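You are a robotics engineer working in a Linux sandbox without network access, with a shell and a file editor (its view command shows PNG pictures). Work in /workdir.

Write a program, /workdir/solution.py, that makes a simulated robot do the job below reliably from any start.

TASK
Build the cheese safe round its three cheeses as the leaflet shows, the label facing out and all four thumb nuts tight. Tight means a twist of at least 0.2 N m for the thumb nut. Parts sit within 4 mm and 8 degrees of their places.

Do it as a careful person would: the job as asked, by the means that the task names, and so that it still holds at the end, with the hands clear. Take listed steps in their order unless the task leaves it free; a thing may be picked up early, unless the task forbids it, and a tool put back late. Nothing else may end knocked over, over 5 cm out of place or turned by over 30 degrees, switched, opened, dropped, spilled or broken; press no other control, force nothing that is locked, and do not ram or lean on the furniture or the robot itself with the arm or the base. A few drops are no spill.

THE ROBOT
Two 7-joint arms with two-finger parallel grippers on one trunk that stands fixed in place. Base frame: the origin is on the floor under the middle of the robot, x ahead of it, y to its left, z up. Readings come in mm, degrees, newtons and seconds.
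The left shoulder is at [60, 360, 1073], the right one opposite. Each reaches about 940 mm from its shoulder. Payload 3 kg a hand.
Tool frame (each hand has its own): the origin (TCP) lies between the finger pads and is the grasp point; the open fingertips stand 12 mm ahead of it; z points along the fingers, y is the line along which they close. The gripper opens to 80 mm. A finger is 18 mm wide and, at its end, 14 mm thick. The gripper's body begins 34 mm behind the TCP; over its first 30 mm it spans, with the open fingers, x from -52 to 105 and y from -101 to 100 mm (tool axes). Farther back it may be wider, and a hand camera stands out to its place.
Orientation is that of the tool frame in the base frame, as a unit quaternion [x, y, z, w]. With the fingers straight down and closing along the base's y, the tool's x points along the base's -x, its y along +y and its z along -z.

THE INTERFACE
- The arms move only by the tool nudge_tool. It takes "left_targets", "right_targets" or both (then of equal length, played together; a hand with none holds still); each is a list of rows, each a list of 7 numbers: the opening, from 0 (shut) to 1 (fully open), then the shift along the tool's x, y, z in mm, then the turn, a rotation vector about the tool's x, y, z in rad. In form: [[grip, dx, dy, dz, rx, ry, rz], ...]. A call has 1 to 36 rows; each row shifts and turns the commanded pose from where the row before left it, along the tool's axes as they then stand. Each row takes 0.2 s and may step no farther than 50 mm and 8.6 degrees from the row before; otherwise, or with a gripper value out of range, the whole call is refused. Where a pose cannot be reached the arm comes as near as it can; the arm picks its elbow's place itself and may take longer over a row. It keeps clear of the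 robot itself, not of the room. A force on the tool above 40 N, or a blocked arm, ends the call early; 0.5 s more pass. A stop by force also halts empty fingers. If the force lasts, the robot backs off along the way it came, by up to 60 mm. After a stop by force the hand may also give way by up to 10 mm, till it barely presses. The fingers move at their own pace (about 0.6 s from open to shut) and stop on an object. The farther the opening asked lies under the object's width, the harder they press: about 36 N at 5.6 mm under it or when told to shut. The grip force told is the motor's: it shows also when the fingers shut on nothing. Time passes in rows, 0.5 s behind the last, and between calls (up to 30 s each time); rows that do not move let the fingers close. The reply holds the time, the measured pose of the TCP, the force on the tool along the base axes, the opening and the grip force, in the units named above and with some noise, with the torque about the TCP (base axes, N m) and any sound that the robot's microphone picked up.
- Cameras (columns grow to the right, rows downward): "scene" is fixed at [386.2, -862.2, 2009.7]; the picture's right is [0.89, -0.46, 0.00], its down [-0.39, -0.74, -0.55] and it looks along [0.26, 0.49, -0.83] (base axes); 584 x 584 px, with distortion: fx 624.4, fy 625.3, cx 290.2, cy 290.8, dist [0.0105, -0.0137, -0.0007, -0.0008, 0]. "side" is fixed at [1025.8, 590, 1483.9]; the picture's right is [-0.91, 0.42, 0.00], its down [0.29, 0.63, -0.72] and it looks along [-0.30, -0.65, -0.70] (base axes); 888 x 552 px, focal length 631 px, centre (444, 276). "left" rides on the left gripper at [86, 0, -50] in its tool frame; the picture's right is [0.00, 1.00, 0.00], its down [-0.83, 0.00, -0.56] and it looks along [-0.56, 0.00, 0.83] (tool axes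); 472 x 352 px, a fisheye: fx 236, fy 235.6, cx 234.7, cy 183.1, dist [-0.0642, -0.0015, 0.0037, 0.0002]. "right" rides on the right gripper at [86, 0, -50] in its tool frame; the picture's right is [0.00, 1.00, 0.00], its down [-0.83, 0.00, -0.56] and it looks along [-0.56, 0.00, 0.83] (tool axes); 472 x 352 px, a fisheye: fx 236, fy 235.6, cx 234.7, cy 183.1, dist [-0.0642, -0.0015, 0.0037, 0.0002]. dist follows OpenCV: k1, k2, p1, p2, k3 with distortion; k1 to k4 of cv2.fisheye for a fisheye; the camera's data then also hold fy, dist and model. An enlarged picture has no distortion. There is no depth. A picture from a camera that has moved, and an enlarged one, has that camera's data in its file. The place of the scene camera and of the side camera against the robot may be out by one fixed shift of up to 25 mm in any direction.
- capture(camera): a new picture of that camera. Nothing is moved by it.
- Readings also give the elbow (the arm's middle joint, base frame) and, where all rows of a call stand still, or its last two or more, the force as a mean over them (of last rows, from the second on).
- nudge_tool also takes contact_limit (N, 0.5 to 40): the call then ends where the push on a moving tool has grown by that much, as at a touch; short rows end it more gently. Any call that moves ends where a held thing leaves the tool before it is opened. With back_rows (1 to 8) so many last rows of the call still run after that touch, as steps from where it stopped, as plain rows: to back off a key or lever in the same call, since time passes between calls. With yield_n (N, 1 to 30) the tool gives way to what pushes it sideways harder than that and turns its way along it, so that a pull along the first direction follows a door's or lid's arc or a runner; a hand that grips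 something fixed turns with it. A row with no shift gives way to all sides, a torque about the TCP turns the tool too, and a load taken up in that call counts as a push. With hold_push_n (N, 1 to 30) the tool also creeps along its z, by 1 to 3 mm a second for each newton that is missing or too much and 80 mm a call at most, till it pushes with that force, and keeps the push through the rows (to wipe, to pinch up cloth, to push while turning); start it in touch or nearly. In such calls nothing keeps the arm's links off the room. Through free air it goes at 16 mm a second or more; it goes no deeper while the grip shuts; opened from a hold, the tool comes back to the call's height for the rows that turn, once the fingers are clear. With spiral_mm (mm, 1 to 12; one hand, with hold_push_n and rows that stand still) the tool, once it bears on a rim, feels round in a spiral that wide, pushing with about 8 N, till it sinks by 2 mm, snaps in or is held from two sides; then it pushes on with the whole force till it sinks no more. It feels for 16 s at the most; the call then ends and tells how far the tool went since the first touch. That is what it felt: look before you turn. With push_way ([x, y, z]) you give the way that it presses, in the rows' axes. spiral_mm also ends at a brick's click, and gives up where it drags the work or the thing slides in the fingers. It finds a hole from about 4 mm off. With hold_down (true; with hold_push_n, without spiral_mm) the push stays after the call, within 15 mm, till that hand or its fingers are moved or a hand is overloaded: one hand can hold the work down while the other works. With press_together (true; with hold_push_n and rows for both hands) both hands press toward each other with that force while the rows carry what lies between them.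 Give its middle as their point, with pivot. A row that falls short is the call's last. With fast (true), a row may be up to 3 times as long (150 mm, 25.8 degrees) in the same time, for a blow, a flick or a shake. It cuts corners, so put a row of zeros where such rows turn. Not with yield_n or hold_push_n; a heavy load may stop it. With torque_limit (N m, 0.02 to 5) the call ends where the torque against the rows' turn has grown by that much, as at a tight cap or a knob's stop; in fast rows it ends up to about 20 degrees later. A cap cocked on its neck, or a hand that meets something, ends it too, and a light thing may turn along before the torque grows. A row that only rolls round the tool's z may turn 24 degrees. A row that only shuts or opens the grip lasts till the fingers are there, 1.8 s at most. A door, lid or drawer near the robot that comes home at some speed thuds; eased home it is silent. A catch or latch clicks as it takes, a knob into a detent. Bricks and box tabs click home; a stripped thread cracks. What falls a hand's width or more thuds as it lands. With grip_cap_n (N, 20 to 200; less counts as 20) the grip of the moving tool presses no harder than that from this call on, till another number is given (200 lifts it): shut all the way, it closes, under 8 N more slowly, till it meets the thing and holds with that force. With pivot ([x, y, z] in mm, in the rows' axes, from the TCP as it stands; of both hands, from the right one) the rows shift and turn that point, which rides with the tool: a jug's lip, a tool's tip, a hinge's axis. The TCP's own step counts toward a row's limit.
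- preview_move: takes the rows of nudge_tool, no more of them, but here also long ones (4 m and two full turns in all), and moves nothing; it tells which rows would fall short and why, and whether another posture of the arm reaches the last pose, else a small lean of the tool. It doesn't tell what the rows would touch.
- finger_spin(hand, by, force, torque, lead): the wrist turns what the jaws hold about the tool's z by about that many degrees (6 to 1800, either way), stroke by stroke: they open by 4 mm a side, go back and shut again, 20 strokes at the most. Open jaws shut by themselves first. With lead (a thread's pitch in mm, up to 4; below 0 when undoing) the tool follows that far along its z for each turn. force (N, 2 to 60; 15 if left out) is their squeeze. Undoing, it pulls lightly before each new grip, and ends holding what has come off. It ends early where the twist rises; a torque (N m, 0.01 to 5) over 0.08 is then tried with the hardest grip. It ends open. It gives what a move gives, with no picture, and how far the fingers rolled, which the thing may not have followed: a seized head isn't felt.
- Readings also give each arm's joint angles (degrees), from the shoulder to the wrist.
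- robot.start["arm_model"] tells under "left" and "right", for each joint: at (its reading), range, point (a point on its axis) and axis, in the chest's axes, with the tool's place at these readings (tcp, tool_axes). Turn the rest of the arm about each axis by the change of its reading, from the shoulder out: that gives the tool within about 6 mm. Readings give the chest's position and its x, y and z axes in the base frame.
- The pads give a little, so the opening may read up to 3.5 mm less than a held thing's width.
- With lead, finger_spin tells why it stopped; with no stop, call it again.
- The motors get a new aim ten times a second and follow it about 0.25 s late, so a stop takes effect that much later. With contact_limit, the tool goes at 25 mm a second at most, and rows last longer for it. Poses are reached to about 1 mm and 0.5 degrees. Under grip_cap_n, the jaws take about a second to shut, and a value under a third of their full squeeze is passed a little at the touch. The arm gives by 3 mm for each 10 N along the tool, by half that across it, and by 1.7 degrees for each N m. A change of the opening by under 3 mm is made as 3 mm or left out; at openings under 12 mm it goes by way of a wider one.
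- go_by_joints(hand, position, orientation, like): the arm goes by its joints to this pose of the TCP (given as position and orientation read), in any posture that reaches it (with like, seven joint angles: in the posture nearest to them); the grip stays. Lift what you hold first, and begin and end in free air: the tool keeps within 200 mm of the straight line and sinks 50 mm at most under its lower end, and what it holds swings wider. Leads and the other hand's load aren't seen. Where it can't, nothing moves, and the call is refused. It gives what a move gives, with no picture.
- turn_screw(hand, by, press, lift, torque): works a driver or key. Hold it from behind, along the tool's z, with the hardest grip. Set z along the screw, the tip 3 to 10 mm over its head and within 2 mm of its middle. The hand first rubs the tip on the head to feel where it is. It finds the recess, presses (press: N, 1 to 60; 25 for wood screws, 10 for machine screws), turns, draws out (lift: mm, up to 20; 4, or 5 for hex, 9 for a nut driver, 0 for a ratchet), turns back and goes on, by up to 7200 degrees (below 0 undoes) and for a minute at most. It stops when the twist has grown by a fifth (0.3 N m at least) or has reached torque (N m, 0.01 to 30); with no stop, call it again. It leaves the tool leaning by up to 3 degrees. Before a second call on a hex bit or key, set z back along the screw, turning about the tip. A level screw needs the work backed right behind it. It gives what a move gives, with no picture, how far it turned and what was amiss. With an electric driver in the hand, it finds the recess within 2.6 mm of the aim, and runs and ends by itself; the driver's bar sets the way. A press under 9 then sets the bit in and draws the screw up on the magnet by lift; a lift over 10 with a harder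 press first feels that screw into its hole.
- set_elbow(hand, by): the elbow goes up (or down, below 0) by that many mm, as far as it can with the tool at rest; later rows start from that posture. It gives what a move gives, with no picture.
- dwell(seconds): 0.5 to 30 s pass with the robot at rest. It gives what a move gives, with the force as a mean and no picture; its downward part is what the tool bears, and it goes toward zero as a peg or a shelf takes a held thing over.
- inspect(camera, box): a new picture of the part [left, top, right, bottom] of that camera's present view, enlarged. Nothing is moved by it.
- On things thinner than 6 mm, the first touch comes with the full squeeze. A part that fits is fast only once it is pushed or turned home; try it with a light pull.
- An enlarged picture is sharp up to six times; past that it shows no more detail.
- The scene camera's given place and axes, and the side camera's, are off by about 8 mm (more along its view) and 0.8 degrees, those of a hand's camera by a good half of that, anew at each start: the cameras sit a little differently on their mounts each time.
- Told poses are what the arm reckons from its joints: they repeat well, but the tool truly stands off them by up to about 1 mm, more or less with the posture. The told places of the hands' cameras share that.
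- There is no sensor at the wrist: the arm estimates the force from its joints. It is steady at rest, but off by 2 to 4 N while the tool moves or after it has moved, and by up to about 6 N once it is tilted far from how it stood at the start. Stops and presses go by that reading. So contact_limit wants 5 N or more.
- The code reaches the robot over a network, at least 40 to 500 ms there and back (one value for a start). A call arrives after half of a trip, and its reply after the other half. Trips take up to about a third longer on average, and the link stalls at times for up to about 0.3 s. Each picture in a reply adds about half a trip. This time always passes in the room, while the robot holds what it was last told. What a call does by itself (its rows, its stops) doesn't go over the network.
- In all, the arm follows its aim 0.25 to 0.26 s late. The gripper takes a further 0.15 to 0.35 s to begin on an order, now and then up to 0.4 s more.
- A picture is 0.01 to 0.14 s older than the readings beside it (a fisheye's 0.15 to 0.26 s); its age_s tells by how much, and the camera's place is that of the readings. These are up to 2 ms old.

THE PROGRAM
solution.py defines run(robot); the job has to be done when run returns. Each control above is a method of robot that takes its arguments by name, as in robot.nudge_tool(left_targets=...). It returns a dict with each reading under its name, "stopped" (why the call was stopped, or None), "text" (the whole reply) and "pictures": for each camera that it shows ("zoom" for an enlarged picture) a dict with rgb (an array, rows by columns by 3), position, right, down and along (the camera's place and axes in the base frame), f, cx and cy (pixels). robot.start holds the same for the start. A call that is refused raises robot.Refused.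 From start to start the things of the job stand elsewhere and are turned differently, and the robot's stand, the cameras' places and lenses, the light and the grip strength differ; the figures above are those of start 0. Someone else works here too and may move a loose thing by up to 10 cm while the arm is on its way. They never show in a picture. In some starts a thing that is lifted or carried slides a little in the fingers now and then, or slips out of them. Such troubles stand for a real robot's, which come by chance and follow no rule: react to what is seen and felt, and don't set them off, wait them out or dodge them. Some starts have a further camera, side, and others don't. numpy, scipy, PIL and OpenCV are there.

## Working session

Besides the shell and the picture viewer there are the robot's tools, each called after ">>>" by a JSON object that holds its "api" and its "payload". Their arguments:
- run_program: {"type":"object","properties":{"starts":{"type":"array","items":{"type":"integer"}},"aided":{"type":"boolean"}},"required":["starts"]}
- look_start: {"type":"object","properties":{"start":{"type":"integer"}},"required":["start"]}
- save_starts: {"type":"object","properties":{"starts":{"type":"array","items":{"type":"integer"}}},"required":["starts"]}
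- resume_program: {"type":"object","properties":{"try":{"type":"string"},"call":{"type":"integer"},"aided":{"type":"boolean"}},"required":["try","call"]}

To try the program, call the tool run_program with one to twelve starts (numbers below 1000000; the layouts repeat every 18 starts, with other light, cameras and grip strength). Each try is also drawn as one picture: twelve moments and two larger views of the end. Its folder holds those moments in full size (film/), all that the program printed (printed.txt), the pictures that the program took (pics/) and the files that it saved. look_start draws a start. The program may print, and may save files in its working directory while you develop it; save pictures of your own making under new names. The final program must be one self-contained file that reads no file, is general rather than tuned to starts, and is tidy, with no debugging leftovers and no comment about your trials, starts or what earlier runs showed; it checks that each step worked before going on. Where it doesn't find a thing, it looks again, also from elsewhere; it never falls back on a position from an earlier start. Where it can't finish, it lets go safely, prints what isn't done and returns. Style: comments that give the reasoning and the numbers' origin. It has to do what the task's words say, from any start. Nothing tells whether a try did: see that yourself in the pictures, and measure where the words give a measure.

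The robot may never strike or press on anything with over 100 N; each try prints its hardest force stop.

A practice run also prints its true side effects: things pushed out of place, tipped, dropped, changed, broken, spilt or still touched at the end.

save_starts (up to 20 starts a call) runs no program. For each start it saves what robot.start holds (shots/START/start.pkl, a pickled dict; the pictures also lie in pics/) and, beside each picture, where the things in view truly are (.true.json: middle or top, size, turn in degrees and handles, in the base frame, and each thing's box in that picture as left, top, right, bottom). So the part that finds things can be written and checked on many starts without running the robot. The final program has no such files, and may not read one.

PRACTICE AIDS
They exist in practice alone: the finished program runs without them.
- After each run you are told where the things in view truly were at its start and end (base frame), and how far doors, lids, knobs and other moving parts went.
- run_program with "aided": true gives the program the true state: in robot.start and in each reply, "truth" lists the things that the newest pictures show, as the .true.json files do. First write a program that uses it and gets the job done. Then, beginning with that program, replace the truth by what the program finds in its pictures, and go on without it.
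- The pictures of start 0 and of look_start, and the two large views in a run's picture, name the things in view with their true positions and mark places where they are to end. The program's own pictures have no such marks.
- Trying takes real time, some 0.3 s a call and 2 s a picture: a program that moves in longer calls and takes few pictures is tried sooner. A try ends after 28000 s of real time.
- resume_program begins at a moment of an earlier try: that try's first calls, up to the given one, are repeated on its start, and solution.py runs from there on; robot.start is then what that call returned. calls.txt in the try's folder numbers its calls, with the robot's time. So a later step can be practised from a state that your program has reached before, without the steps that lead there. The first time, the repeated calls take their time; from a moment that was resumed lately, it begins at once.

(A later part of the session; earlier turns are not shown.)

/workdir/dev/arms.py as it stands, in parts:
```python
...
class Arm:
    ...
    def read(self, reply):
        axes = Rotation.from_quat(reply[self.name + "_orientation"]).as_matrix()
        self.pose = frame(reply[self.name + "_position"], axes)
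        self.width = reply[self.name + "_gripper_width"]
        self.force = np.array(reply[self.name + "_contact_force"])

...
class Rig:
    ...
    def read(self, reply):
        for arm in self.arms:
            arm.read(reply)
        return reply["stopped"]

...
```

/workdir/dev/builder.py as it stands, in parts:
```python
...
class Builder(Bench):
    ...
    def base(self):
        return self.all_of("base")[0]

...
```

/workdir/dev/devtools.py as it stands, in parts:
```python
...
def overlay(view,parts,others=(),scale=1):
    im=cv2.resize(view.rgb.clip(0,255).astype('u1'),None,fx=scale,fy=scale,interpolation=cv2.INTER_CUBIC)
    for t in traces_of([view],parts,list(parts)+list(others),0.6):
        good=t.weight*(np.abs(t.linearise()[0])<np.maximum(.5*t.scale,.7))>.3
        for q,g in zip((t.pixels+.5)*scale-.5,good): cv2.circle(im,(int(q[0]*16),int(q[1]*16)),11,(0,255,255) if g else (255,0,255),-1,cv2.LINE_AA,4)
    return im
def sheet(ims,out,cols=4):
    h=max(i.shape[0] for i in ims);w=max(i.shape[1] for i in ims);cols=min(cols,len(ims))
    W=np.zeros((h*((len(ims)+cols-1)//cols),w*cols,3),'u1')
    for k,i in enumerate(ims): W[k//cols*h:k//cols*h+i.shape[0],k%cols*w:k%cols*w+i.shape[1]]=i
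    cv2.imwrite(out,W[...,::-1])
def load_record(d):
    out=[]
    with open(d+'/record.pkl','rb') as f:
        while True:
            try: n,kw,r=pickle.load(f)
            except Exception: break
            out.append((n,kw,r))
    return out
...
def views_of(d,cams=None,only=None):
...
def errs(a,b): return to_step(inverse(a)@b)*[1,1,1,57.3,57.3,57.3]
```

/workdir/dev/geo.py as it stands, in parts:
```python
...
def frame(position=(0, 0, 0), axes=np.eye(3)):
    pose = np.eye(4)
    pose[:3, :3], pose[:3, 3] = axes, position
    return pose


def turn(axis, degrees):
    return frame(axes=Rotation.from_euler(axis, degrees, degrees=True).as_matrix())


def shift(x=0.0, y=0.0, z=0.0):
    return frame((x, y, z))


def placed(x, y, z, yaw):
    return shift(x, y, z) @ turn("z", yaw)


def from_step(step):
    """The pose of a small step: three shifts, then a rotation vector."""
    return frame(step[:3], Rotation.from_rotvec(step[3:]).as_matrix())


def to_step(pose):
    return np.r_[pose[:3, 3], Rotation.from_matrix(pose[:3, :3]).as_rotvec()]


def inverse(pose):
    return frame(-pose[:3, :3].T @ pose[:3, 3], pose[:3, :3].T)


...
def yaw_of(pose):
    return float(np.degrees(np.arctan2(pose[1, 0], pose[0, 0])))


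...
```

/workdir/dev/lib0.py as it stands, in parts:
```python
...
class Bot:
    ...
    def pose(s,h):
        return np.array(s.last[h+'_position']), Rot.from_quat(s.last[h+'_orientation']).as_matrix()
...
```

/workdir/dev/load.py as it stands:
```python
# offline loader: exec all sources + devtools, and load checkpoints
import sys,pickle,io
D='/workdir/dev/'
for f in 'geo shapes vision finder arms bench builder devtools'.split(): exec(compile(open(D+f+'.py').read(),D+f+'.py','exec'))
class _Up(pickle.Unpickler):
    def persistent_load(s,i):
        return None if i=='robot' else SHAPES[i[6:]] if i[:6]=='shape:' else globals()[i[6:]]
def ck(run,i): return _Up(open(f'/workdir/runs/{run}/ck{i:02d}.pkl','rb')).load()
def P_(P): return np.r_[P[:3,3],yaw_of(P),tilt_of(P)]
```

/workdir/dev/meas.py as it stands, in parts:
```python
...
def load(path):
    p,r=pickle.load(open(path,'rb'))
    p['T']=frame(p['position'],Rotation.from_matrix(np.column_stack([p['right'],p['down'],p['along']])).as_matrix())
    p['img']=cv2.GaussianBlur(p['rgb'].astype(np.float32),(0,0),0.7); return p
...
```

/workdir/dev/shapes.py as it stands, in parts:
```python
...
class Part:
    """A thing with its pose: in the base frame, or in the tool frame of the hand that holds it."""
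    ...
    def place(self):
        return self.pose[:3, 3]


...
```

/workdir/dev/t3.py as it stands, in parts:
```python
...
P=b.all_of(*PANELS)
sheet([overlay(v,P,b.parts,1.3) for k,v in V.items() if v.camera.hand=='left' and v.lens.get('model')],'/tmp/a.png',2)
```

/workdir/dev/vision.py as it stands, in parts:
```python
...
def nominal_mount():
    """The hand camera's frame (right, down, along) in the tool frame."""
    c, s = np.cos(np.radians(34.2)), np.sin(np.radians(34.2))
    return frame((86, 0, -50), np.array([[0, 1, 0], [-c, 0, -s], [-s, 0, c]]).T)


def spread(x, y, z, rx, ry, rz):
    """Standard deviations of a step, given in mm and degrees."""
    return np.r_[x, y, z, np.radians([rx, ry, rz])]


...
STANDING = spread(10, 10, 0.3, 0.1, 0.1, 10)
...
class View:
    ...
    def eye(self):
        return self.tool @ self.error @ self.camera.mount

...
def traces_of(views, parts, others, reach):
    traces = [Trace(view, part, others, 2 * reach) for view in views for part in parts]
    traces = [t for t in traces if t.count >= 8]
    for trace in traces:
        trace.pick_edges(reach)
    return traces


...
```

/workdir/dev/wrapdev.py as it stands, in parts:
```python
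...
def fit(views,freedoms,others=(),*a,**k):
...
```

View /workdir/runs/010_start13/film.png

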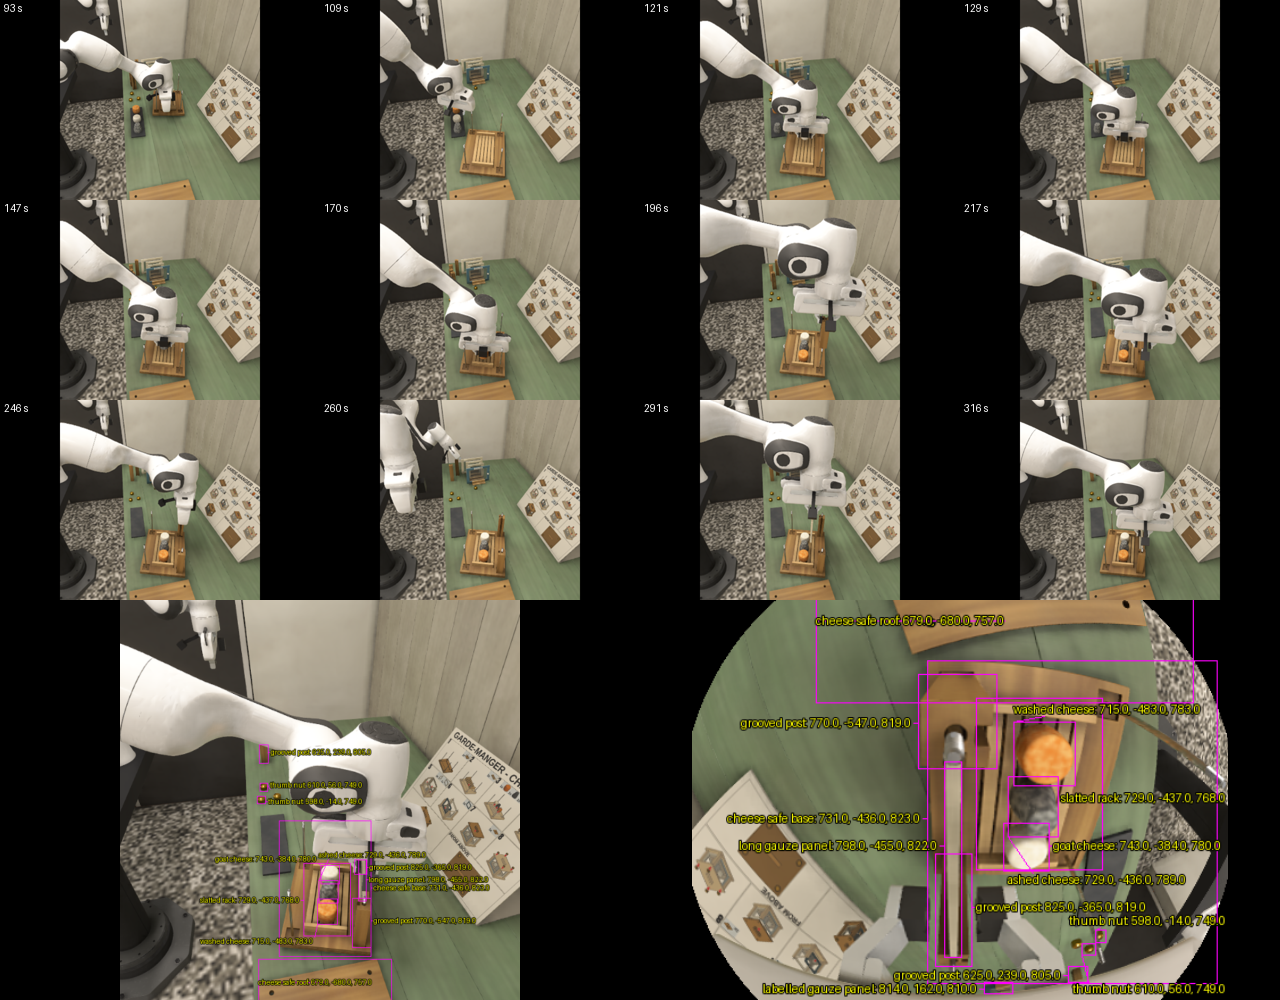

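```bash
cd /workdir/runs/010_start13/ov && python3 - <<'EOF'
import cv2,numpy as np
ims=[]
for f in '0165_long 0171_long 0175_long 0182_long 0185_long 0195_long 0201_long 0205_long'.split():
    im=cv2.imread(f+'.jpg')
    for k in range(im.shape[1]//472):
        t=im[:,k*472:(k+1)*472].copy(); cv2.putText(t,f,(4,14),0,.5,(0,255,255),1); ims.append(t)
cv2.imwrite('/tmp/a.png',np.vstack([np.hstack(ims[i:i+3]) for i in (0,3,6)]))
EOF
```

```text
(no output)
```

View /tmp/a.png

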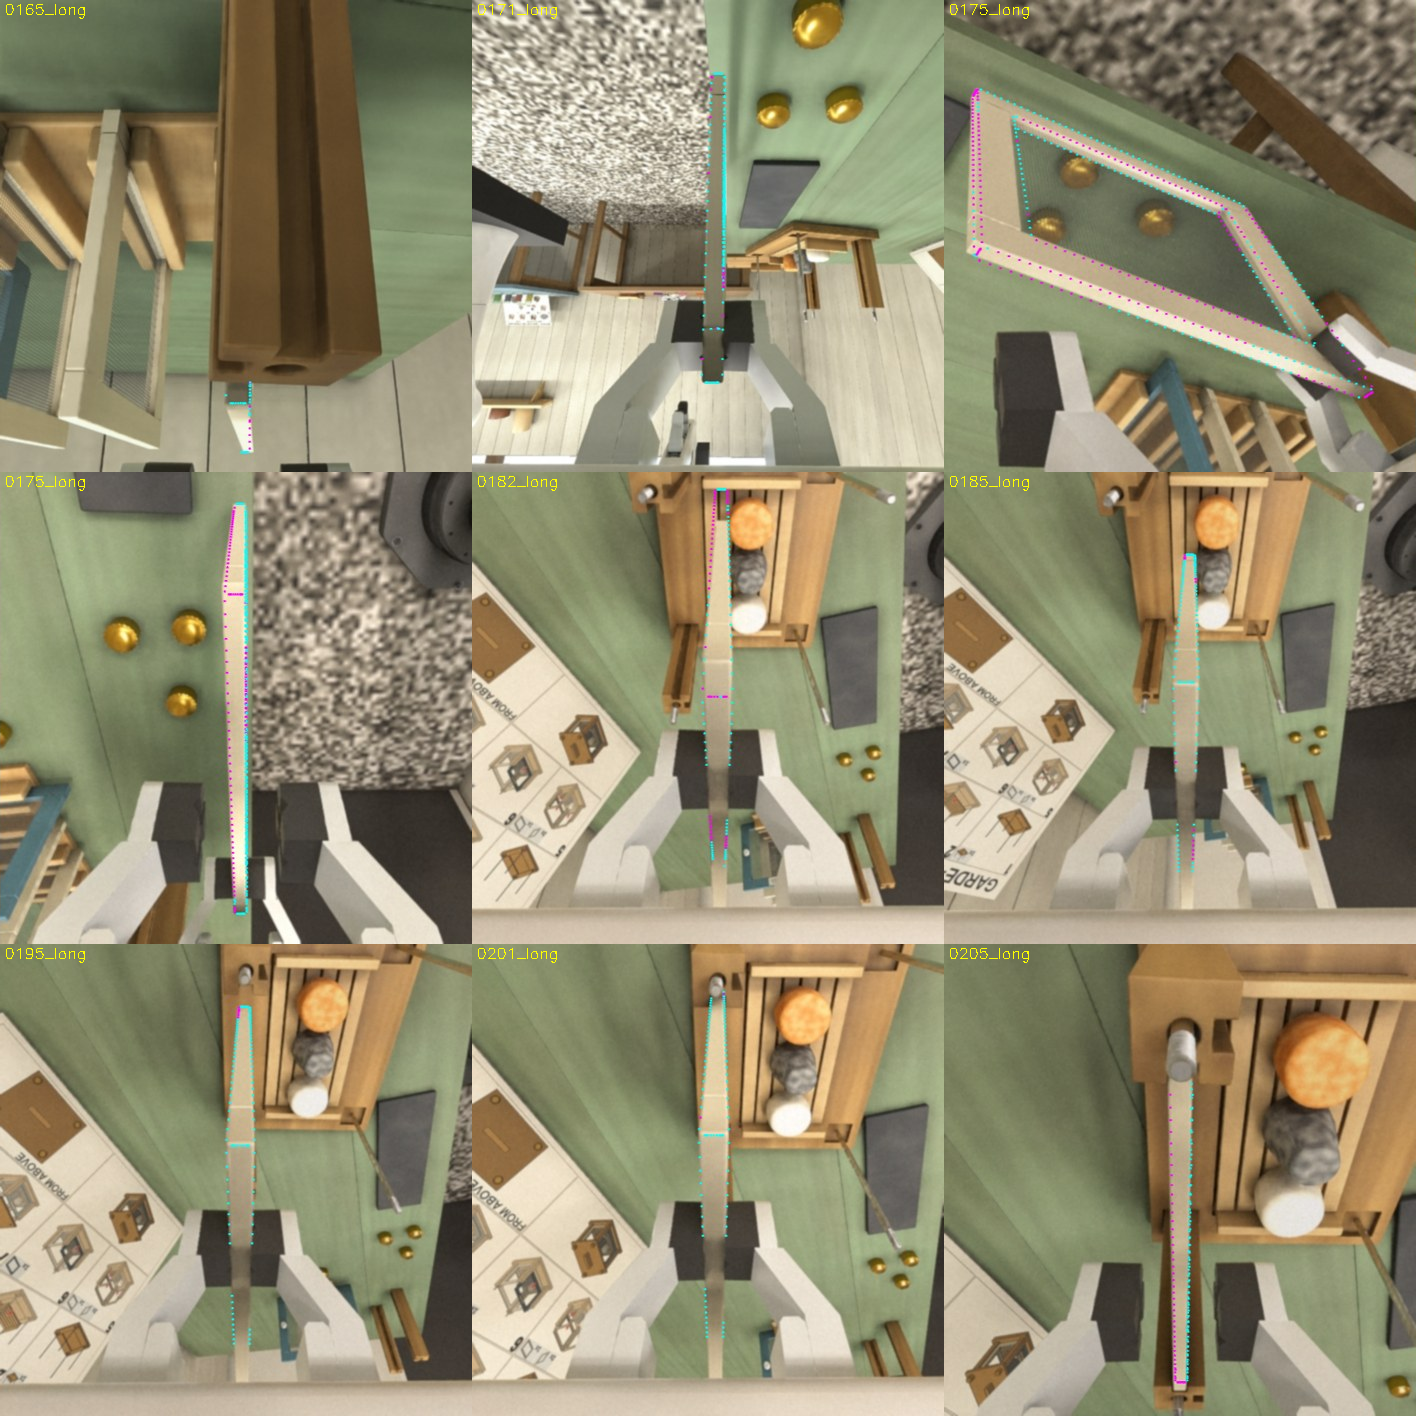

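```bash
cd /workdir/dev && cat > t4.py <<'EOF'
exec(open('/workdir/dev/load.py').read())
b=ck('010_start13',12)
V,c=views_of('/workdir/runs/010_start13',{'left':b.left.camera,'right':b.right.camera})
V={k+116:v for k,v in V.items()}
HELD_OUT=spread(10,1.5,6,0.7,5,0.7)
rng=np.random.default_rng(0)
ref=None
for t in range(8):
    p=Part('long panel',placed(560,-20,790,-90))
    piv=shift(-75,0,113)
    if t: p.pose=p.pose@piv@shift(rng.normal()*2,rng.normal(),-rng.uniform(0,6))@turn('y',rng.normal()*4)@inverse(piv)
    p0=p.pose; t0=time.time()
    for v in (V[173],V[175]): v.error=np.eye(4)
    s=fit([V[173],V[175]],{p:HELD_OUT},[],16,(3,2,1.2,0.8,0.6))[p]
    print('%.2f'%s,errs(placed(560,-20,790,-90),p0),errs(placed(560,-20,790,-90),p.pose),'%.2f'%(time.time()-t0))
    if t==0: ref=p.pose; sheet([overlay(V[i],[p],[],1.4) for i in(173,175)],'/tmp/a.png')
R=load_record('/workdir/runs/010_start13'); r=R[178-116][2]
T=frame(r['right_position'],Rotation.from_quat(r['right_orientation']).as_matrix())
print(errs(np.eye(4),inverse(T)@ref@turn('x',180)))
EOF
python3 t4.py
```

```text
0.68 [0. 0. 0. 0. 0. 0.] [ 2.4  -1.59  0.33  0.18  0.22 -0.12] 0.17
0.68 [-0.58 -0.13 -0.79  0.    0.42  0.  ] [ 2.38 -1.59  0.31  0.18  0.22 -0.12] 0.11
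0.67 [-8.7   0.36 -8.35  0.    3.79  0.  ] [ 2.33 -1.57  0.28  0.18  0.24 -0.12] 0.10
0.67 [-1.73 -1.27 -5.11  0.    0.17  0.  ] [ 2.38 -1.62  0.31  0.17  0.22 -0.12] 0.13
0.68 [ 1.03 -0.22 -0.4   0.   -2.93  0.  ] [ 2.4  -1.59  0.32  0.18  0.22 -0.12] 0.12
0.68 [-9.5  -0.32 -6.95  0.    4.17  0.  ] [ 2.34 -1.6   0.28  0.17  0.23 -0.12] 0.11
0.64 [-3.05  1.37 -5.83  0.    1.41  0.  ] [ 2.7  -0.86 -0.98  0.31 -0.08 -0.21] 0.11
0.67 [ 8.92  0.09 -0.93  0.   -3.69  0.  ] [ 2.38 -1.57  0.31  0.18  0.23 -0.12] 0.13
[-43.38   0.9  119.45  -0.23  -0.78  -0.36]
```

View /tmp/a.png

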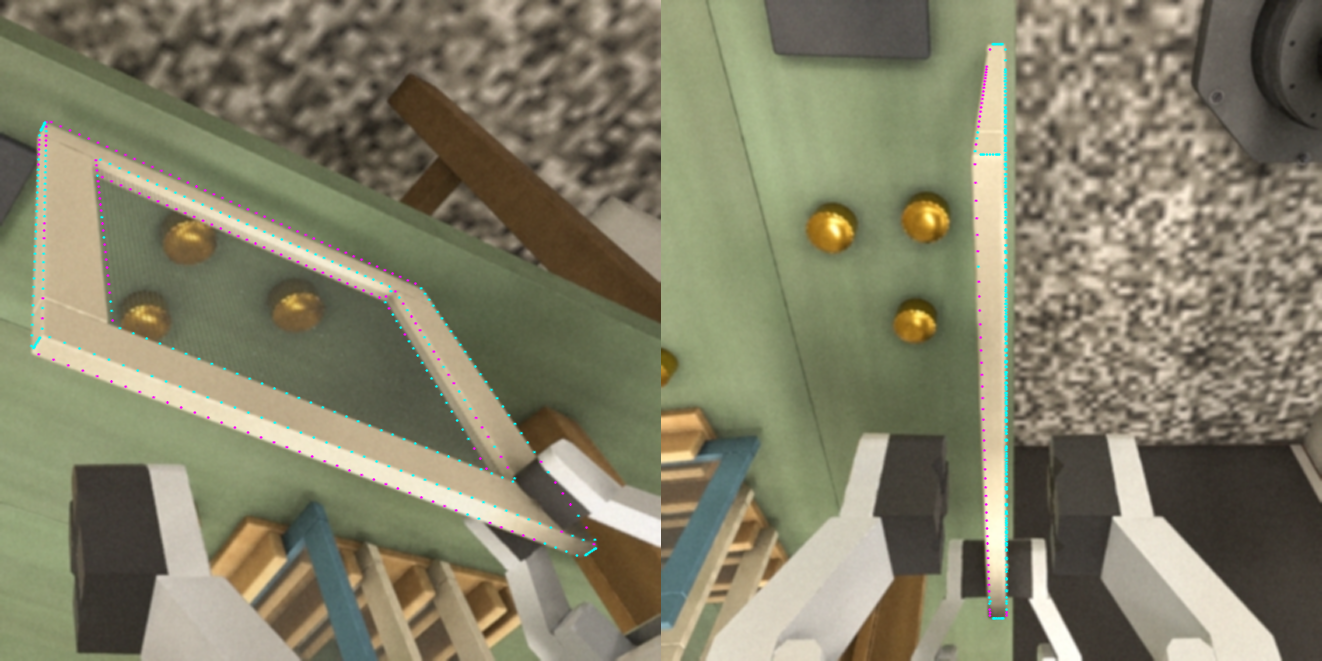

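```bash
cd /workdir/dev && cat > t5.py <<'EOF'
exec(open('/workdir/dev/load.py').read())
R=load_record('/workdir/runs/010_start13'); last=None
for i,(n,kw,r) in enumerate(R):
    if n in('capture','inspect'):
        h=kw['camera']; p=list(r['pictures'].values())[0]
        T=frame(last[h+'_position'],Rotation.from_quat(last[h+'_orientation']).as_matrix())
        C=frame(p['position'],np.array([p['right'],p['down'],p['along']]).T)
        print(i+116,h,errs(T@nominal_mount(),C),'left_position' in r, p.get('age_s'))
    if 'left_position' in r: last=r
for i in (172,174,176): print(R[i-116][2]['text'][:900],'\n')
EOF
python3 t5.py
```

```text
118 right [-0.26 -0.37 -0.09  0.08  0.05  0.11] False 0.202
124 right [-0.54 -0.55  0.73  0.19  0.03 -0.03] False 0.218
125 right [-0.51 -0.53  0.87  0.18  0.04 -0.02] False 0.204
139 right [-0.64 -1.05  0.69  0.01  0.09  0.07] False 0.213
141 right [-0.36 -0.87  0.31  0.01 -0.02  0.02] False 0.219
147 right [-0.54 -0.33  0.73 -0.05 -0.02 -0.07] False 0.204
148 right [-0.54 -0.44  0.89 -0.05 -0.01 -0.07] False 0.199
163 right [ 0.05 -0.11  0.53  0.08 -0.16 -0.03] False 0.217
165 left [ 0.31 -0.19 -0.67 -0.03 -0.01 -0.19] False 0.248
171 left [-0.34 -0.06 -0.68 -0.16 -0.05 -0.04] False 0.253
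173 right [ 0.24 -0.48  0.84  0.02 -0.1   0.06] False 0.214
175 right [-0.4  -0.7   0.09  0.09 -0.04  0.14] False 0.197
182 right [-0.18 -0.09  0.45  0.09  0.02  0.02] False 0.197
183 right [-0.15 -0.01  0.51  0.09  0.03  0.01] False 0.212
185 right [-0.37 -0.03  0.29  0.19 -0.06 -0.08] False 0.192
186 right [-0.37 -0.03  0.29  0.19 -0.06 -0.08] False 0.197
188 right [-0.31 -0.8   0.39  0.11 -0.03  0.04] False 0.204
189 right [-0.38 -0.75  0.54  0.09 -0.02  0.05] False 0.21
190 right [-0.38 -0.75  0.54  0.09 -0.02  0.05] False 0.214
191 right [-0.38 -0.75  0.54  0.09 -0.02  0.05] False 0.203
193 right [-0.17 -0.57  0.53  0.07 -0.02  0.08] False 0.216
195 right [-0.5  -0.44  0.17  0.14  0.05 -0.03] False 0.217
197 right [-0.53 -0.3   0.66  0.05 -0.03 -0.02] False 0.189
201 right [-0.56 -0.32  0.06  0.15 -0.05 -0.07] False 0.195
205 right [-0.57 -0.84  0.97  0.17  0.11  0.04] False 0.211
clock: 275.3
left_position: [558.7, 56.0, 903.0]
left_orientation: [0.674, 0.674, -0.213, 0.213]
left_contact_force: [-0.8, -1.5, -1.1]
left_moment: [0.54, 0.06, -0.04]
left_gripper_width: 6.5
left_grip_force: 35.0
left_joint angles: [-40.6, 42.1, 65.6, 130.4, -12.1, 19.3, -64.4]
left_elbow: [288.9, 457.0, 1284.9]
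right_position: [530.9, -126.5, 991.8]
right_orientation: [-0.209, 0.978, -0.023, -0.003]
right_contact_force: [-0.8, -0.3, -1.4]
right_moment: [0.05, -0.22, 0.1]
right_gripper_width: 19.1
right_grip_force: 0.1
right_joint angles: [4.4, 2.5, 22.7, 128.0, -4.4, 50.8, 5.8]
right_elbow: [147.1, -321.0, 1384.9]
right joints allow a turn about the tool's z of: [110.0, -210.0]
chest position: [-0.0, 0.2, 1073.0]
chest axes: [[1.0, 0.0001, 0.0], [-0.0001, 1.0, 0.0], [0.0, 0.0, 1.0]] 

clock: 278.4
left_position: [558.6, 55.8, 903.0]
left_orientation: [0.675, 0.674, -0.212, 0.212]
left_contact_force: [-0.9, -1.8, -1.1]
left_moment: [0.62, 0.23, -0.06]
left_gripper_width: 6.5
left_grip_force: 35.3
left_joint angles: [-40.6, 42.1, 65.6, 130.4, -12.1, 19.3, -64.4]
left_elbow: [288.9, 457.0, 1284.9]
right_position: [556.1, -63.3, 958.1]
right_orientation: [-0.704, 0.709, -0.016, -0.016]
right_contact_force: [-2.0, -0.1, -0.1]
right_moment: [0.02, -0.22, 0.08]
right_gripper_width: 19.1
right_grip_force: 0.0
right_joint angles: [4.9, 15.1, 27.6, 118.1, -11.9, 50.5, -50.1]
right_elbow: [209.0, -308.9, 1358.8]
right joints allow a turn about the tool's z of: [170.0, -180.0]
chest position: [-0.0, 0.1, 1073.0]
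chest axes: [[1.0, 0.0, 0.0], [0.0, 1.0, 0.0], [0.0, 0.0, 1.0]] 

clock: 280.3
left_position: [559.4, 55.8, 903.0]
left_orientation: [0.675, 0.674, -0.212, 0.212]
left_contact_force: [-0.4, -1.4, -0.1]
left_moment: [0.57, 0.24, -0.09]
left_gripper_width: 6.5
left_grip_force: 35.0
left_joint angles: [-40.5, 42.1, 65.6, 130.3, -12.1, 19.4, -64.4]
left_elbow: [289.0, 457.1, 1283.9]
right_position: [557.7, -65.4, 931.9]
right_orientation: [-0.704, 0.71, -0.009, -0.005]
right_contact_force: [-1.9, 0.0, -1.4]
right_moment: [-0.04, -0.29, 0.06]
right_gripper_width: 19.1
right_grip_force: 0.1
right_joint angles: [2.3, 17.6, 29.5, 119.8, -13.6, 45.8, -49.3]
right_elbow: [222.0, -313.0, 1352.2]
right joints allow a turn about the tool's z of: [180.0, -190.0]
chest position: [0.1, 0.0, 1073.0]
chest axes: [[1.0, 0.0, -0.0001], [0.0, 1.0, 0.0001], [0.0001, -0.0001, 1.0]] 
```

```bash
cd /workdir/dev && cat > t5.py <<'EOF'
exec(open('/workdir/dev/load.py').read())
for run,off,k,ids in (('009_start13',63,8,(67,68,70,76,77,79,80,86,94,95,101,109,110,116,125,128)),('010_start13',116,12,(125,139,148,163,182,183,185,186,188,189,193,195,197,201,205))):
    b=ck(run,k); R=load_record('/workdir/runs/'+run)
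    V,c=views_of('/workdir/runs/'+run,{'left':b.left.camera,'right':b.right.camera})
    A=[];B=[]
    D={}
    for i in V:
        p=V[i].lens; C=frame(p['position'],np.array([p['right'],p['down'],p['along']]).T); D[i]=to_step(inverse(V[i].tool@nominal_mount())@C)
    m=np.mean([D[i] for i in V if V[i].camera.hand=='right'],0)
    for i in ids:
        v=V[i-off]; out=[]
        for mode in (0,1):
            if mode: v.tool=v.tool@nominal_mount()@from_step(D[i-off]-m)@inverse(nominal_mount())
            p=Part('base',placed(*b.base.place[:2],740,yaw_of(b.base.pose)))
            s=fit([v],{p:STANDING},[q for q in b.parts if q.seat is not None],4)[p]; out.append(P_(p.pose)[:4])
        n=sum(t.count for t in traces_of([v],[p],[],.6))
        print(i,n,'%.2f'%s,*out,D[i-off][:3]-m[:3])
        if n>100: A.append(out[0]);B.append(out[1])
    print(np.std(A,0),np.std(B,0))
EOF
python3 t5.py
```

```text
67 637 0.81 [ 728.02 -434.93  739.92 -106.06] [ 728.48 -435.11  739.84 -106.04] [0.   0.22 0.32]
68 374 0.84 [ 728.23 -434.58  739.83 -106.03] [ 728.78 -434.8   739.64 -106.  ] [0.03 0.17 0.53]
70 0 0.00 [ 728.96 -434.79  740.   -106.2 ] [ 728.96 -434.79  740.   -106.2 ] [-0.31 -0.14 -0.14]
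76 179 0.89 [ 728.39 -434.44  740.15 -106.06] [ 729.02 -434.56  740.35 -106.04] [ 0.31 -0.22 -0.09]
77 290 0.91 [ 728.25 -434.36  740.24 -106.06] [ 728.6  -434.48  740.23 -106.02] [ 0.12 -0.29  0.11]
79 158 0.92 [ 728.35 -434.72  740.09 -106.02] [ 728.5  -434.85  740.13 -106.01] [ 0.14 -0.04  0.06]
80 266 0.90 [ 728.3  -434.63  740.16 -106.03] [ 728.43 -434.66  740.12 -105.99] [ 0.12 -0.17  0.1 ]
86 59 1.00 [ 729.04 -434.52  740.   -106.08] [ 728.91 -434.97  740.   -106.06] [ 0.34  0.57 -0.69]
94 118 0.92 [ 728.56 -434.67  740.12 -105.99] [ 728.83 -434.76  740.2  -106.1 ] [ 0.56  0.07 -0.02]
95 245 0.91 [ 728.47 -434.52  740.22 -106.02] [ 728.67 -434.72  740.21 -106.09] [0.46 0.03 0.08]
101 72 0.00 [ 728.08 -434.53  740.   -105.93] [ 728.96 -434.79  740.   -106.2 ] [ 0.25  0.04 -0.04]
109 121 0.92 [ 728.98 -434.99  740.14 -106.05] [ 728.82 -434.88  740.08 -106.04] [-0.12 -0.13  0.04]
110 182 0.94 [ 728.95 -434.8   740.19 -106.21] [ 728.67 -434.59  740.19 -106.19] [-0.24 -0.13 -0.08]
116 60 1.00 [ 726.6  -434.72  740.   -106.02] [ 728.49 -435.53  740.   -106.05] [ 0.57 -0.09  0.18]
125 690 0.56 [ 728.95 -434.84  739.8  -106.01] [ 729.11 -435.21  739.68 -106.02] [-0.36  0.    0.06]
128 691 0.56 [ 729.3  -434.28  739.81 -106.05] [ 728.99 -435.    739.87 -106.07] [-0.43  0.17 -0.38]
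[0.37 0.21 0.16 0.05] [0.21 0.21 0.22 0.05]
125 691 0.61 [ 730.68 -434.99  740.5  -107.37] [ 730.51 -435.51  740.25 -107.31] [-0.15 -0.05  0.37]
139 212 0.94 [ 730.53 -435.92  740.35 -107.12] [ 730.34 -435.96  740.25 -107.11] [-0.28 -0.56  0.19]
148 612 0.87 [ 730.01 -436.28  740.3  -107.12] [ 731.1  -437.05  740.23 -107.05] [-0.18  0.04  0.39]
163 137 0.96 [ 730.77 -435.99  740.07 -106.98] [ 731.12 -436.27  740.12 -107.01] [0.41 0.37 0.03]
182 543 0.87 [ 731.01 -436.06  740.11 -107.08] [ 730.73 -435.62  740.28 -107.07] [ 0.18  0.4  -0.05]
183 646 0.88 [ 731.14 -436.36  740.09 -107.09] [ 730.81 -435.8   740.3  -107.07] [0.21 0.47 0.01]
185 534 0.83 [ 730.48 -435.76  740.2  -107.13] [ 730.83 -436.22  740.26 -107.11] [-0.01  0.45 -0.21]
186 683 0.85 [ 730.32 -435.66  740.09 -107.12] [ 730.69 -436.19  740.16 -107.09] [-0.01  0.45 -0.21]
188 549 0.85 [ 730.83 -435.61  740.28 -107.12] [ 730.72 -436.02  740.19 -107.15] [ 0.05 -0.32 -0.11]
189 642 0.87 [ 730.75 -435.76  740.22 -107.08] [ 730.67 -435.96  740.09 -107.12] [-0.01 -0.27  0.04]
193 519 0.76 [ 730.83 -436.38  739.9  -107.09] [ 730.61 -436.17  739.95 -107.14] [ 0.19 -0.09  0.03]
195 519 0.79 [ 730.97 -435.89  740.09 -107.15] [ 730.68 -436.28  740.18 -107.1 ] [-0.14  0.05 -0.33]
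197 512 0.80 [ 730.26 -436.13  739.98 -107.11] [ 730.67 -435.77  739.99 -107.09] [-0.16  0.18  0.15]
201 507 0.81 [ 730.26 -435.35  739.9  -107.06] [ 730.58 -435.83  740.01 -107.01] [-0.2   0.16 -0.44]
205 405 0.84 [ 730.91 -435.05  740.33 -107.04] [ 730.64 -435.64  740.09 -106.99] [-0.21 -0.36  0.47]
[0.32 0.42 0.17 0.08] [0.19 0.37 0.11 0.07]
```

```bash
cd /workdir/dev && cat > t6.py <<'EOF'
exec(open('/workdir/dev/load.py').read())
R=load_record('/workdir/runs/008_start13')+load_record('/workdir/runs/009_start13')[1:54]+load_record('/workdir/runs/010_start13')[1:]
def T_(r,h='right'): return frame(r[h+'_position'],Rotation.from_quat(r[h+'_orientation']).as_matrix())
C=T_(R[0][2]); p=R[0][2]['pictures']['right']; print(p['right'],p['position'])
cam=lambda p: frame(p['position'],np.array([p['right'],p['down'],p['along']]).T)
M=inverse(C)@cam(p); print(errs(nominal_mount(),M))
for i,(n,kw,r) in enumerate(R):
    if n=='nudge_tool':
        rows=kw.get('right_targets',[])
        for row in rows: C=C@from_step(np.array(row[1:]))
        T=T_(r)
        if r['stopped']: print(r['stopped']); C=T
        d=np.r_[T[:3,3]-C[:3,3],Rotation.from_matrix(T[:3,:3]@C[:3,:3].T).as_rotvec()*57.3]
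        if rows: print(i,len(rows),'cl' if 'contact_limit' in kw else '  ',T[:3,3].round(0),d)
    elif n in('inspect','capture') and kw['camera']=='right' and R[i-1][0]=='nudge_tool':
        T=cam(list(r['pictures'].values())[0])@inverse(M)
        print('                              pic',np.r_[T[:3,3]-C[:3,3],Rotation.from_matrix(T[:3,:3]@C[:3,:3].T).as_rotvec()*57.3])
EOF
python3 t6.py | cut -c1-330 | awk 'NR<4 || NR>60'
```

```text
[-0.  1. -0.] [ 470.  -253.9 1116.7]
[ 0.   -0.31  0.64  0.03 -0.08 -0.06]
1 4    [ 610. -260. 1080.] [ 0.3  0.3 -0.2 -0.   0.   0. ]
78 2    [ 741. -387.  799.] [-0.44  1.23 -0.49  0.04  0.09  0.08]
                              pic [-0.26  1.21 -0.17 -0.13  0.04  0.08]
81 2    [ 742. -387.  799.] [-0.27  1.71 -0.57 -0.03  0.08 -0.01]
82 1    [ 742. -388.  785.] [-0.11  0.78 -0.46 -0.19 -0.01 -0.11]
83 2 cl [ 742. -387.  779.] [ 0.47  1.13  0.15 -0.35 -0.1  -0.21]
84 1    [ 742. -387.  778.] [ 0.17  0.93 -1.05 -0.35 -0.1  -0.21]
85 3    [ 741. -389.  830.] [ 0.2   1.57 -1.06 -0.35 -0.1  -0.21]
                              pic [ 0.54  1.4   0.15 -0.47 -0.15 -0.21]
87 21    [ 619. -286.  833.] [-0.29  1.76 -1.48  0.01 -0.09  0.02]
                              pic [ 0.12  1.44 -0.89 -0.07 -0.09  0.09]
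89 1    [ 620. -287.  814.] [-0.36  0.79 -0.59 -0.22  0.03 -0.33]
90 10 cl [ 621. -285.  765.] [ 0.32  1.44 -0.51 -0.11  0.15 -0.1 ]
91 1    [ 621. -285.  765.] [ 0.32  1.34 -0.61 -0.11  0.15 -0.1 ]
92 1    [ 620. -285.  780.] [-0.65  1.26 -0.71 -0.11  0.15 -0.1 ]
93 22    [ 728. -436.  801.] [-0.6   0.81 -1.28 -0.16 -0.13 -0.1 ]
                              pic [-0.22  0.72 -0.89 -0.27 -0.15 -0.22]
96 2    [ 729. -434.  801.] [ 0.01  1.72 -1.17 -0.36 -0.18 -0.19]
97 1    [ 728. -436.  788.] [-0.55  1.15 -0.46 -0.04  0.03 -0.27]
98 2 cl [ 729. -435.  782.] [-0.05  1.76  1.26 -0.24 -0.02 -0.36]
99 1    [ 728. -435.  780.] [-0.75  1.56 -1.04 -0.24 -0.02 -0.27]
100 3    [ 727. -436.  848.] [-1.07  1.11 -0.74 -0.24 -0.02 -0.36]
                              pic [-0.77  1.04 -0.29 -0.41 -0.06 -0.33]
102 18    [ 621. -137.  822.] [-0.29  1.59 -1.13 -0.02  0.22  0.1 ]
                              pic [-0.3   1.35 -0.83 -0.07  0.12  0.05]
104 1    [ 622. -136.  801.] [-0.74  1.77 -0.81  0.1  -0.23 -0.01]
105 8 cl [ 623. -136.  764.] [-0.46  1.32 -0.98 -0.01 -0.11 -0.13]
106 1    [ 623. -136.  764.] [-0.46  1.32 -0.78 -0.01 -0.11 -0.13]
107 1    [ 623. -137.  778.] [-0.59  0.92 -1.38 -0.01 -0.11 -0.13]
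108 22    [ 715. -482.  801.] [-0.94  0.72 -0.83 -0.1  -0.24  0.2 ]
                              pic [-1.    0.9  -0.61 -0.22 -0.28  0.19]
111 2    [ 715. -482.  801.] [-1.11  0.74 -0.92 -0.28  0.17  0.14]
112 1    [ 715. -481.  787.] [-1.23  0.9  -1.31 -0.07 -0.12 -0.34]
113 2 cl [ 715. -481.  781.] [-1.4   1.21 -0.6  -0.26  0.29 -0.24]
114 1    [ 715. -481.  781.] [-1.2   1.51 -0.9  -0.26  0.29 -0.24]
115 3    [ 715. -481.  838.] [-1.1   1.71 -0.5  -0.26  0.29 -0.24]
                              pic [-0.51  1.53 -0.28 -0.46  0.2  -0.25]
117 32    [623. 169. 907.] [ 0.25  1.22 -2.74 -0.31  0.11 -0.01]
                              pic [ 0.54  0.78 -2.25 -0.41  0.3  -0.08]
119 1    [621. 169. 886.] [ 0.16  1.11 -2.97  0.23  0.26 -0.23]
120 6 cl [621. 170. 865.] [-0.39  1.8  -2.49  0.1  -0.08  0.02]
121 1    [621. 170. 866.] [-0.19  1.8  -2.19 -0.17  0.13 -0.14]
122 1    [621. 169. 880.] [ 0.34  0.85 -3.19 -0.08  0.06 -0.14]
123 23    [ 770. -544. 1047.] [-0.94  1.74 -1.6   0.03  0.14 -0.2 ]
                              pic [-0.63  1.35 -2.06 -0.1   0.29 -0.17]
126 2    [ 770. -546. 1041.] [-1.03  1.63 -1.68 -0.06 -0.04 -0.  ]
127 2    [ 770. -546. 1036.] [-1.    1.62 -2.16 -0.16  0.2  -0.12]
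128 4 cl [ 769. -546. 1024.] [-1.61  1.87 -2.25 -0.27  0.44 -0.24]
129 26 cl [ 771. -547.  900.] [-0.94  0.67 -2.04  0.19  0.1  -0.36]
130 2    [ 770. -546.  895.] [-0.52  0.49 -1.51  0.09 -0.24 -0.48]
131 2    [ 770. -546.  889.] [-0.56  0.19 -1.8   0.14 -0.03 -0.02]
stopped in row 3 (right hand): the force on the tool changed by as much as was asked; the commanded pose now lies on the row's line, as far along as the tool got
132 3 cl [ 770. -546.  885.] [0. 0. 0. 0. 0. 0.]
133 2    [ 770. -546.  899.] [ 0.33 -0.21 -0.08  0.05  0.21 -0.12]
134 2    [ 770. -546.  894.] [ 0.54 -0.42 -0.16  0.11  0.42 -0.24]
135 2    [ 770. -546.  889.] [ 0.33 -0.32 -0.34  0.    0.09  0.12]
136 3 cl [ 770. -546.  880.] [ 0.74  0.07 -0.73 -0.06  0.07  0.01]
137 1    [ 770. -546.  880.] [ 0.74  0.07 -0.73  0.03  0.14  0.01]
138 2    [ 770. -545.  925.] [ 0.11  0.31  0.17 -0.15  0.    0.01]
                              pic [ 0.4  -0.37 -0.26 -0.08  0.21 -0.01]
140 19    [632. 124. 911.] [-0.03  0.47  0.27  0.08 -0.05 -0.1 ]
                              pic [ 0.39 -0.1   0.24  0.08  0.04 -0.13]
142 1    [633. 123. 888.] [ 0.68 -0.49  1.34  0.05 -0.16 -0.14]
143 6 cl [631. 124. 864.] [ 0.13 -0.44  0.52  0.05  0.31 -0.03]
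144 1    [631. 124. 864.] [ 0.23 -0.54  0.42  0.05  0.31 -0.19]
145 1    [632. 124. 879.] [ 0.62 -0.46  0.42  0.05  0.31 -0.19]
146 21    [ 827. -364. 1046.] [ 0.86 -0.16 -0.11  0.01  0.07  0.25]
                              pic [ 0.84 -0.6  -0.08  0.03 -0.02  0.29]
149 2    [ 825. -366. 1045.] [ 1.43 -0.35  0.43 -0.13 -0.21  0.16]
150 2    [ 824. -366. 1038.] [ 1.12 -0.25 -0.34 -0.19  0.08  0.09]
151 2    [ 825. -366. 1035.] [ 0.99 -0.25  0.39 -0.13  0.35  0.02]
152 4 cl [ 825. -366. 1022.] [ 0.98  0.04 -0.18  0.3  -0.02  0.06]
153 26 cl [ 825. -367.  897.] [ 1.58 -0.2  -0.55  0.36  0.26 -0.03]
154 2    [ 825. -366.  892.] [ 1.73  0.25 -0.4  -0.23  0.05  0.01]
155 2    [ 824. -366.  888.] [ 1.49  0.04 -0.07  0.15  0.15  0.06]
stopped in row 3 (right hand): the force on the tool changed by as much as was asked; the commanded pose now lies on the row's line, as far along as the tool got
156 3 cl [ 825. -366.  883.] [0. 0. 0. 0. 0. 0.]
157 2    [ 824. -367.  897.] [-0.33 -0.69  0.03  0.25  0.01  0.04]
158 2    [ 825. -365.  892.] [-0.46  0.05  0.17  0.07  0.2  -0.03]
159 2    [ 825. -367.  888.] [-0.41 -0.93  0.6   0.25 -0.24  0.01]
160 3 cl [ 825. -366.  878.] [ 0.1  -0.87  0.54  0.07 -0.05  0.05]
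161 1    [ 825. -366.  878.] [ 0.1  -0.37  0.54  0.05 -0.16  0.05]
162 3    [ 825. -366.  922.] [-0.16 -0.61 -0.06  0.05 -0.16  0.05]
                              pic [-0.12 -0.73  0.06  0.02 -0.1  -0.02]
164 10    [ 480. -420. 1061.] [-0.39 -0.75 -0.18  0.16 -0.05 -0.06]
172 8    [ 531. -126.  992.] [ 0.06 -0.65  1.08  0.05 -0.16 -0.16]
                              pic [ 0.   -0.56  0.81  0.1  -0.15 -0.26]
174 10    [556. -63. 958.] [-0.12 -0.7   0.89 -0.   -0.03  0.21]
                              pic [ 0.37 -1.37  1.06 -0.06  0.11  0.07]
176 1    [558. -65. 932.] [-0.01 -1.11  0.89 -0.15  0.    0.03]
177 6 cl [558. -64. 910.] [ 0.14 -0.2   1.08  0.27 -0.05 -0.31]
178 1    [558. -65. 910.] [ 0.34 -0.4   1.18  0.27 -0.05 -0.15]
181 16    [ 743. -485. 1040.] [ 0.42 -0.91  0.04  0.06 -0.21 -0.1 ]
                              pic [ 0.5  -0.9   0.23  0.04 -0.07 -0.11]
184 3    [ 742. -486. 1040.] [ 0.44 -1.45  0.23  0.08  0.07  0.1 ]
                              pic [ 0.72 -1.66  0.42 -0.07  0.12  0.13]
187 3    [ 741. -483. 1042.] [-0.03 -0.68  0.99 -0.03 -0.01  0.08]
                              pic [ 0.09 -1.35  0.8  -0.08  0.11  0.03]
192 5    [ 785. -496. 1022.] [ 0.06 -0.7   0.54  0.03 -0.1  -0.04]
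                              pic [ 0.15 -1.04  0.39  0.03  0.05 -0.11]
194 2    [ 785. -496. 1021.] [ 0.1  -0.66  0.76  0.13 -0.25  0.21]
                              pic [ 0.28 -1.2   0.9   0.06 -0.1   0.26]
196 2    [ 785. -495. 1016.] [-0.21 -0.58  1.43  0.11 -0.13 -0.1 ]
                              pic [ 0.24 -0.71  1.39  0.12 -0.05 -0.11]
198 2    [ 786. -495. 1009.] [ 0.5  -1.13  0.66 -0.03 -0.01  0.15]
199 2    [ 786. -494. 1004.] [ 0.4  -0.68  0.69  0.28 -0.14 -0.09]
200 4 cl [ 785. -494.  992.] [-0.27 -0.98  0.41  0.13 -0.03 -0.34]
                              pic [ 0.1  -1.53  0.72  0.03  0.03 -0.31]
202 25 cl [ 786. -495.  880.] [-0.09 -1.8   3.89 -0.21  0.07 -0.03]
203 1    [ 786. -495.  880.] [-0.09 -1.7   3.89 -0.21  0.07 -0.03]
204 2    [ 786. -493.  923.] [ 0.27 -0.48  1.99  0.25 -0.16 -0.03]
                              pic [ 0.5  -0.94  1.2   0.18  0.09 -0.01]
```

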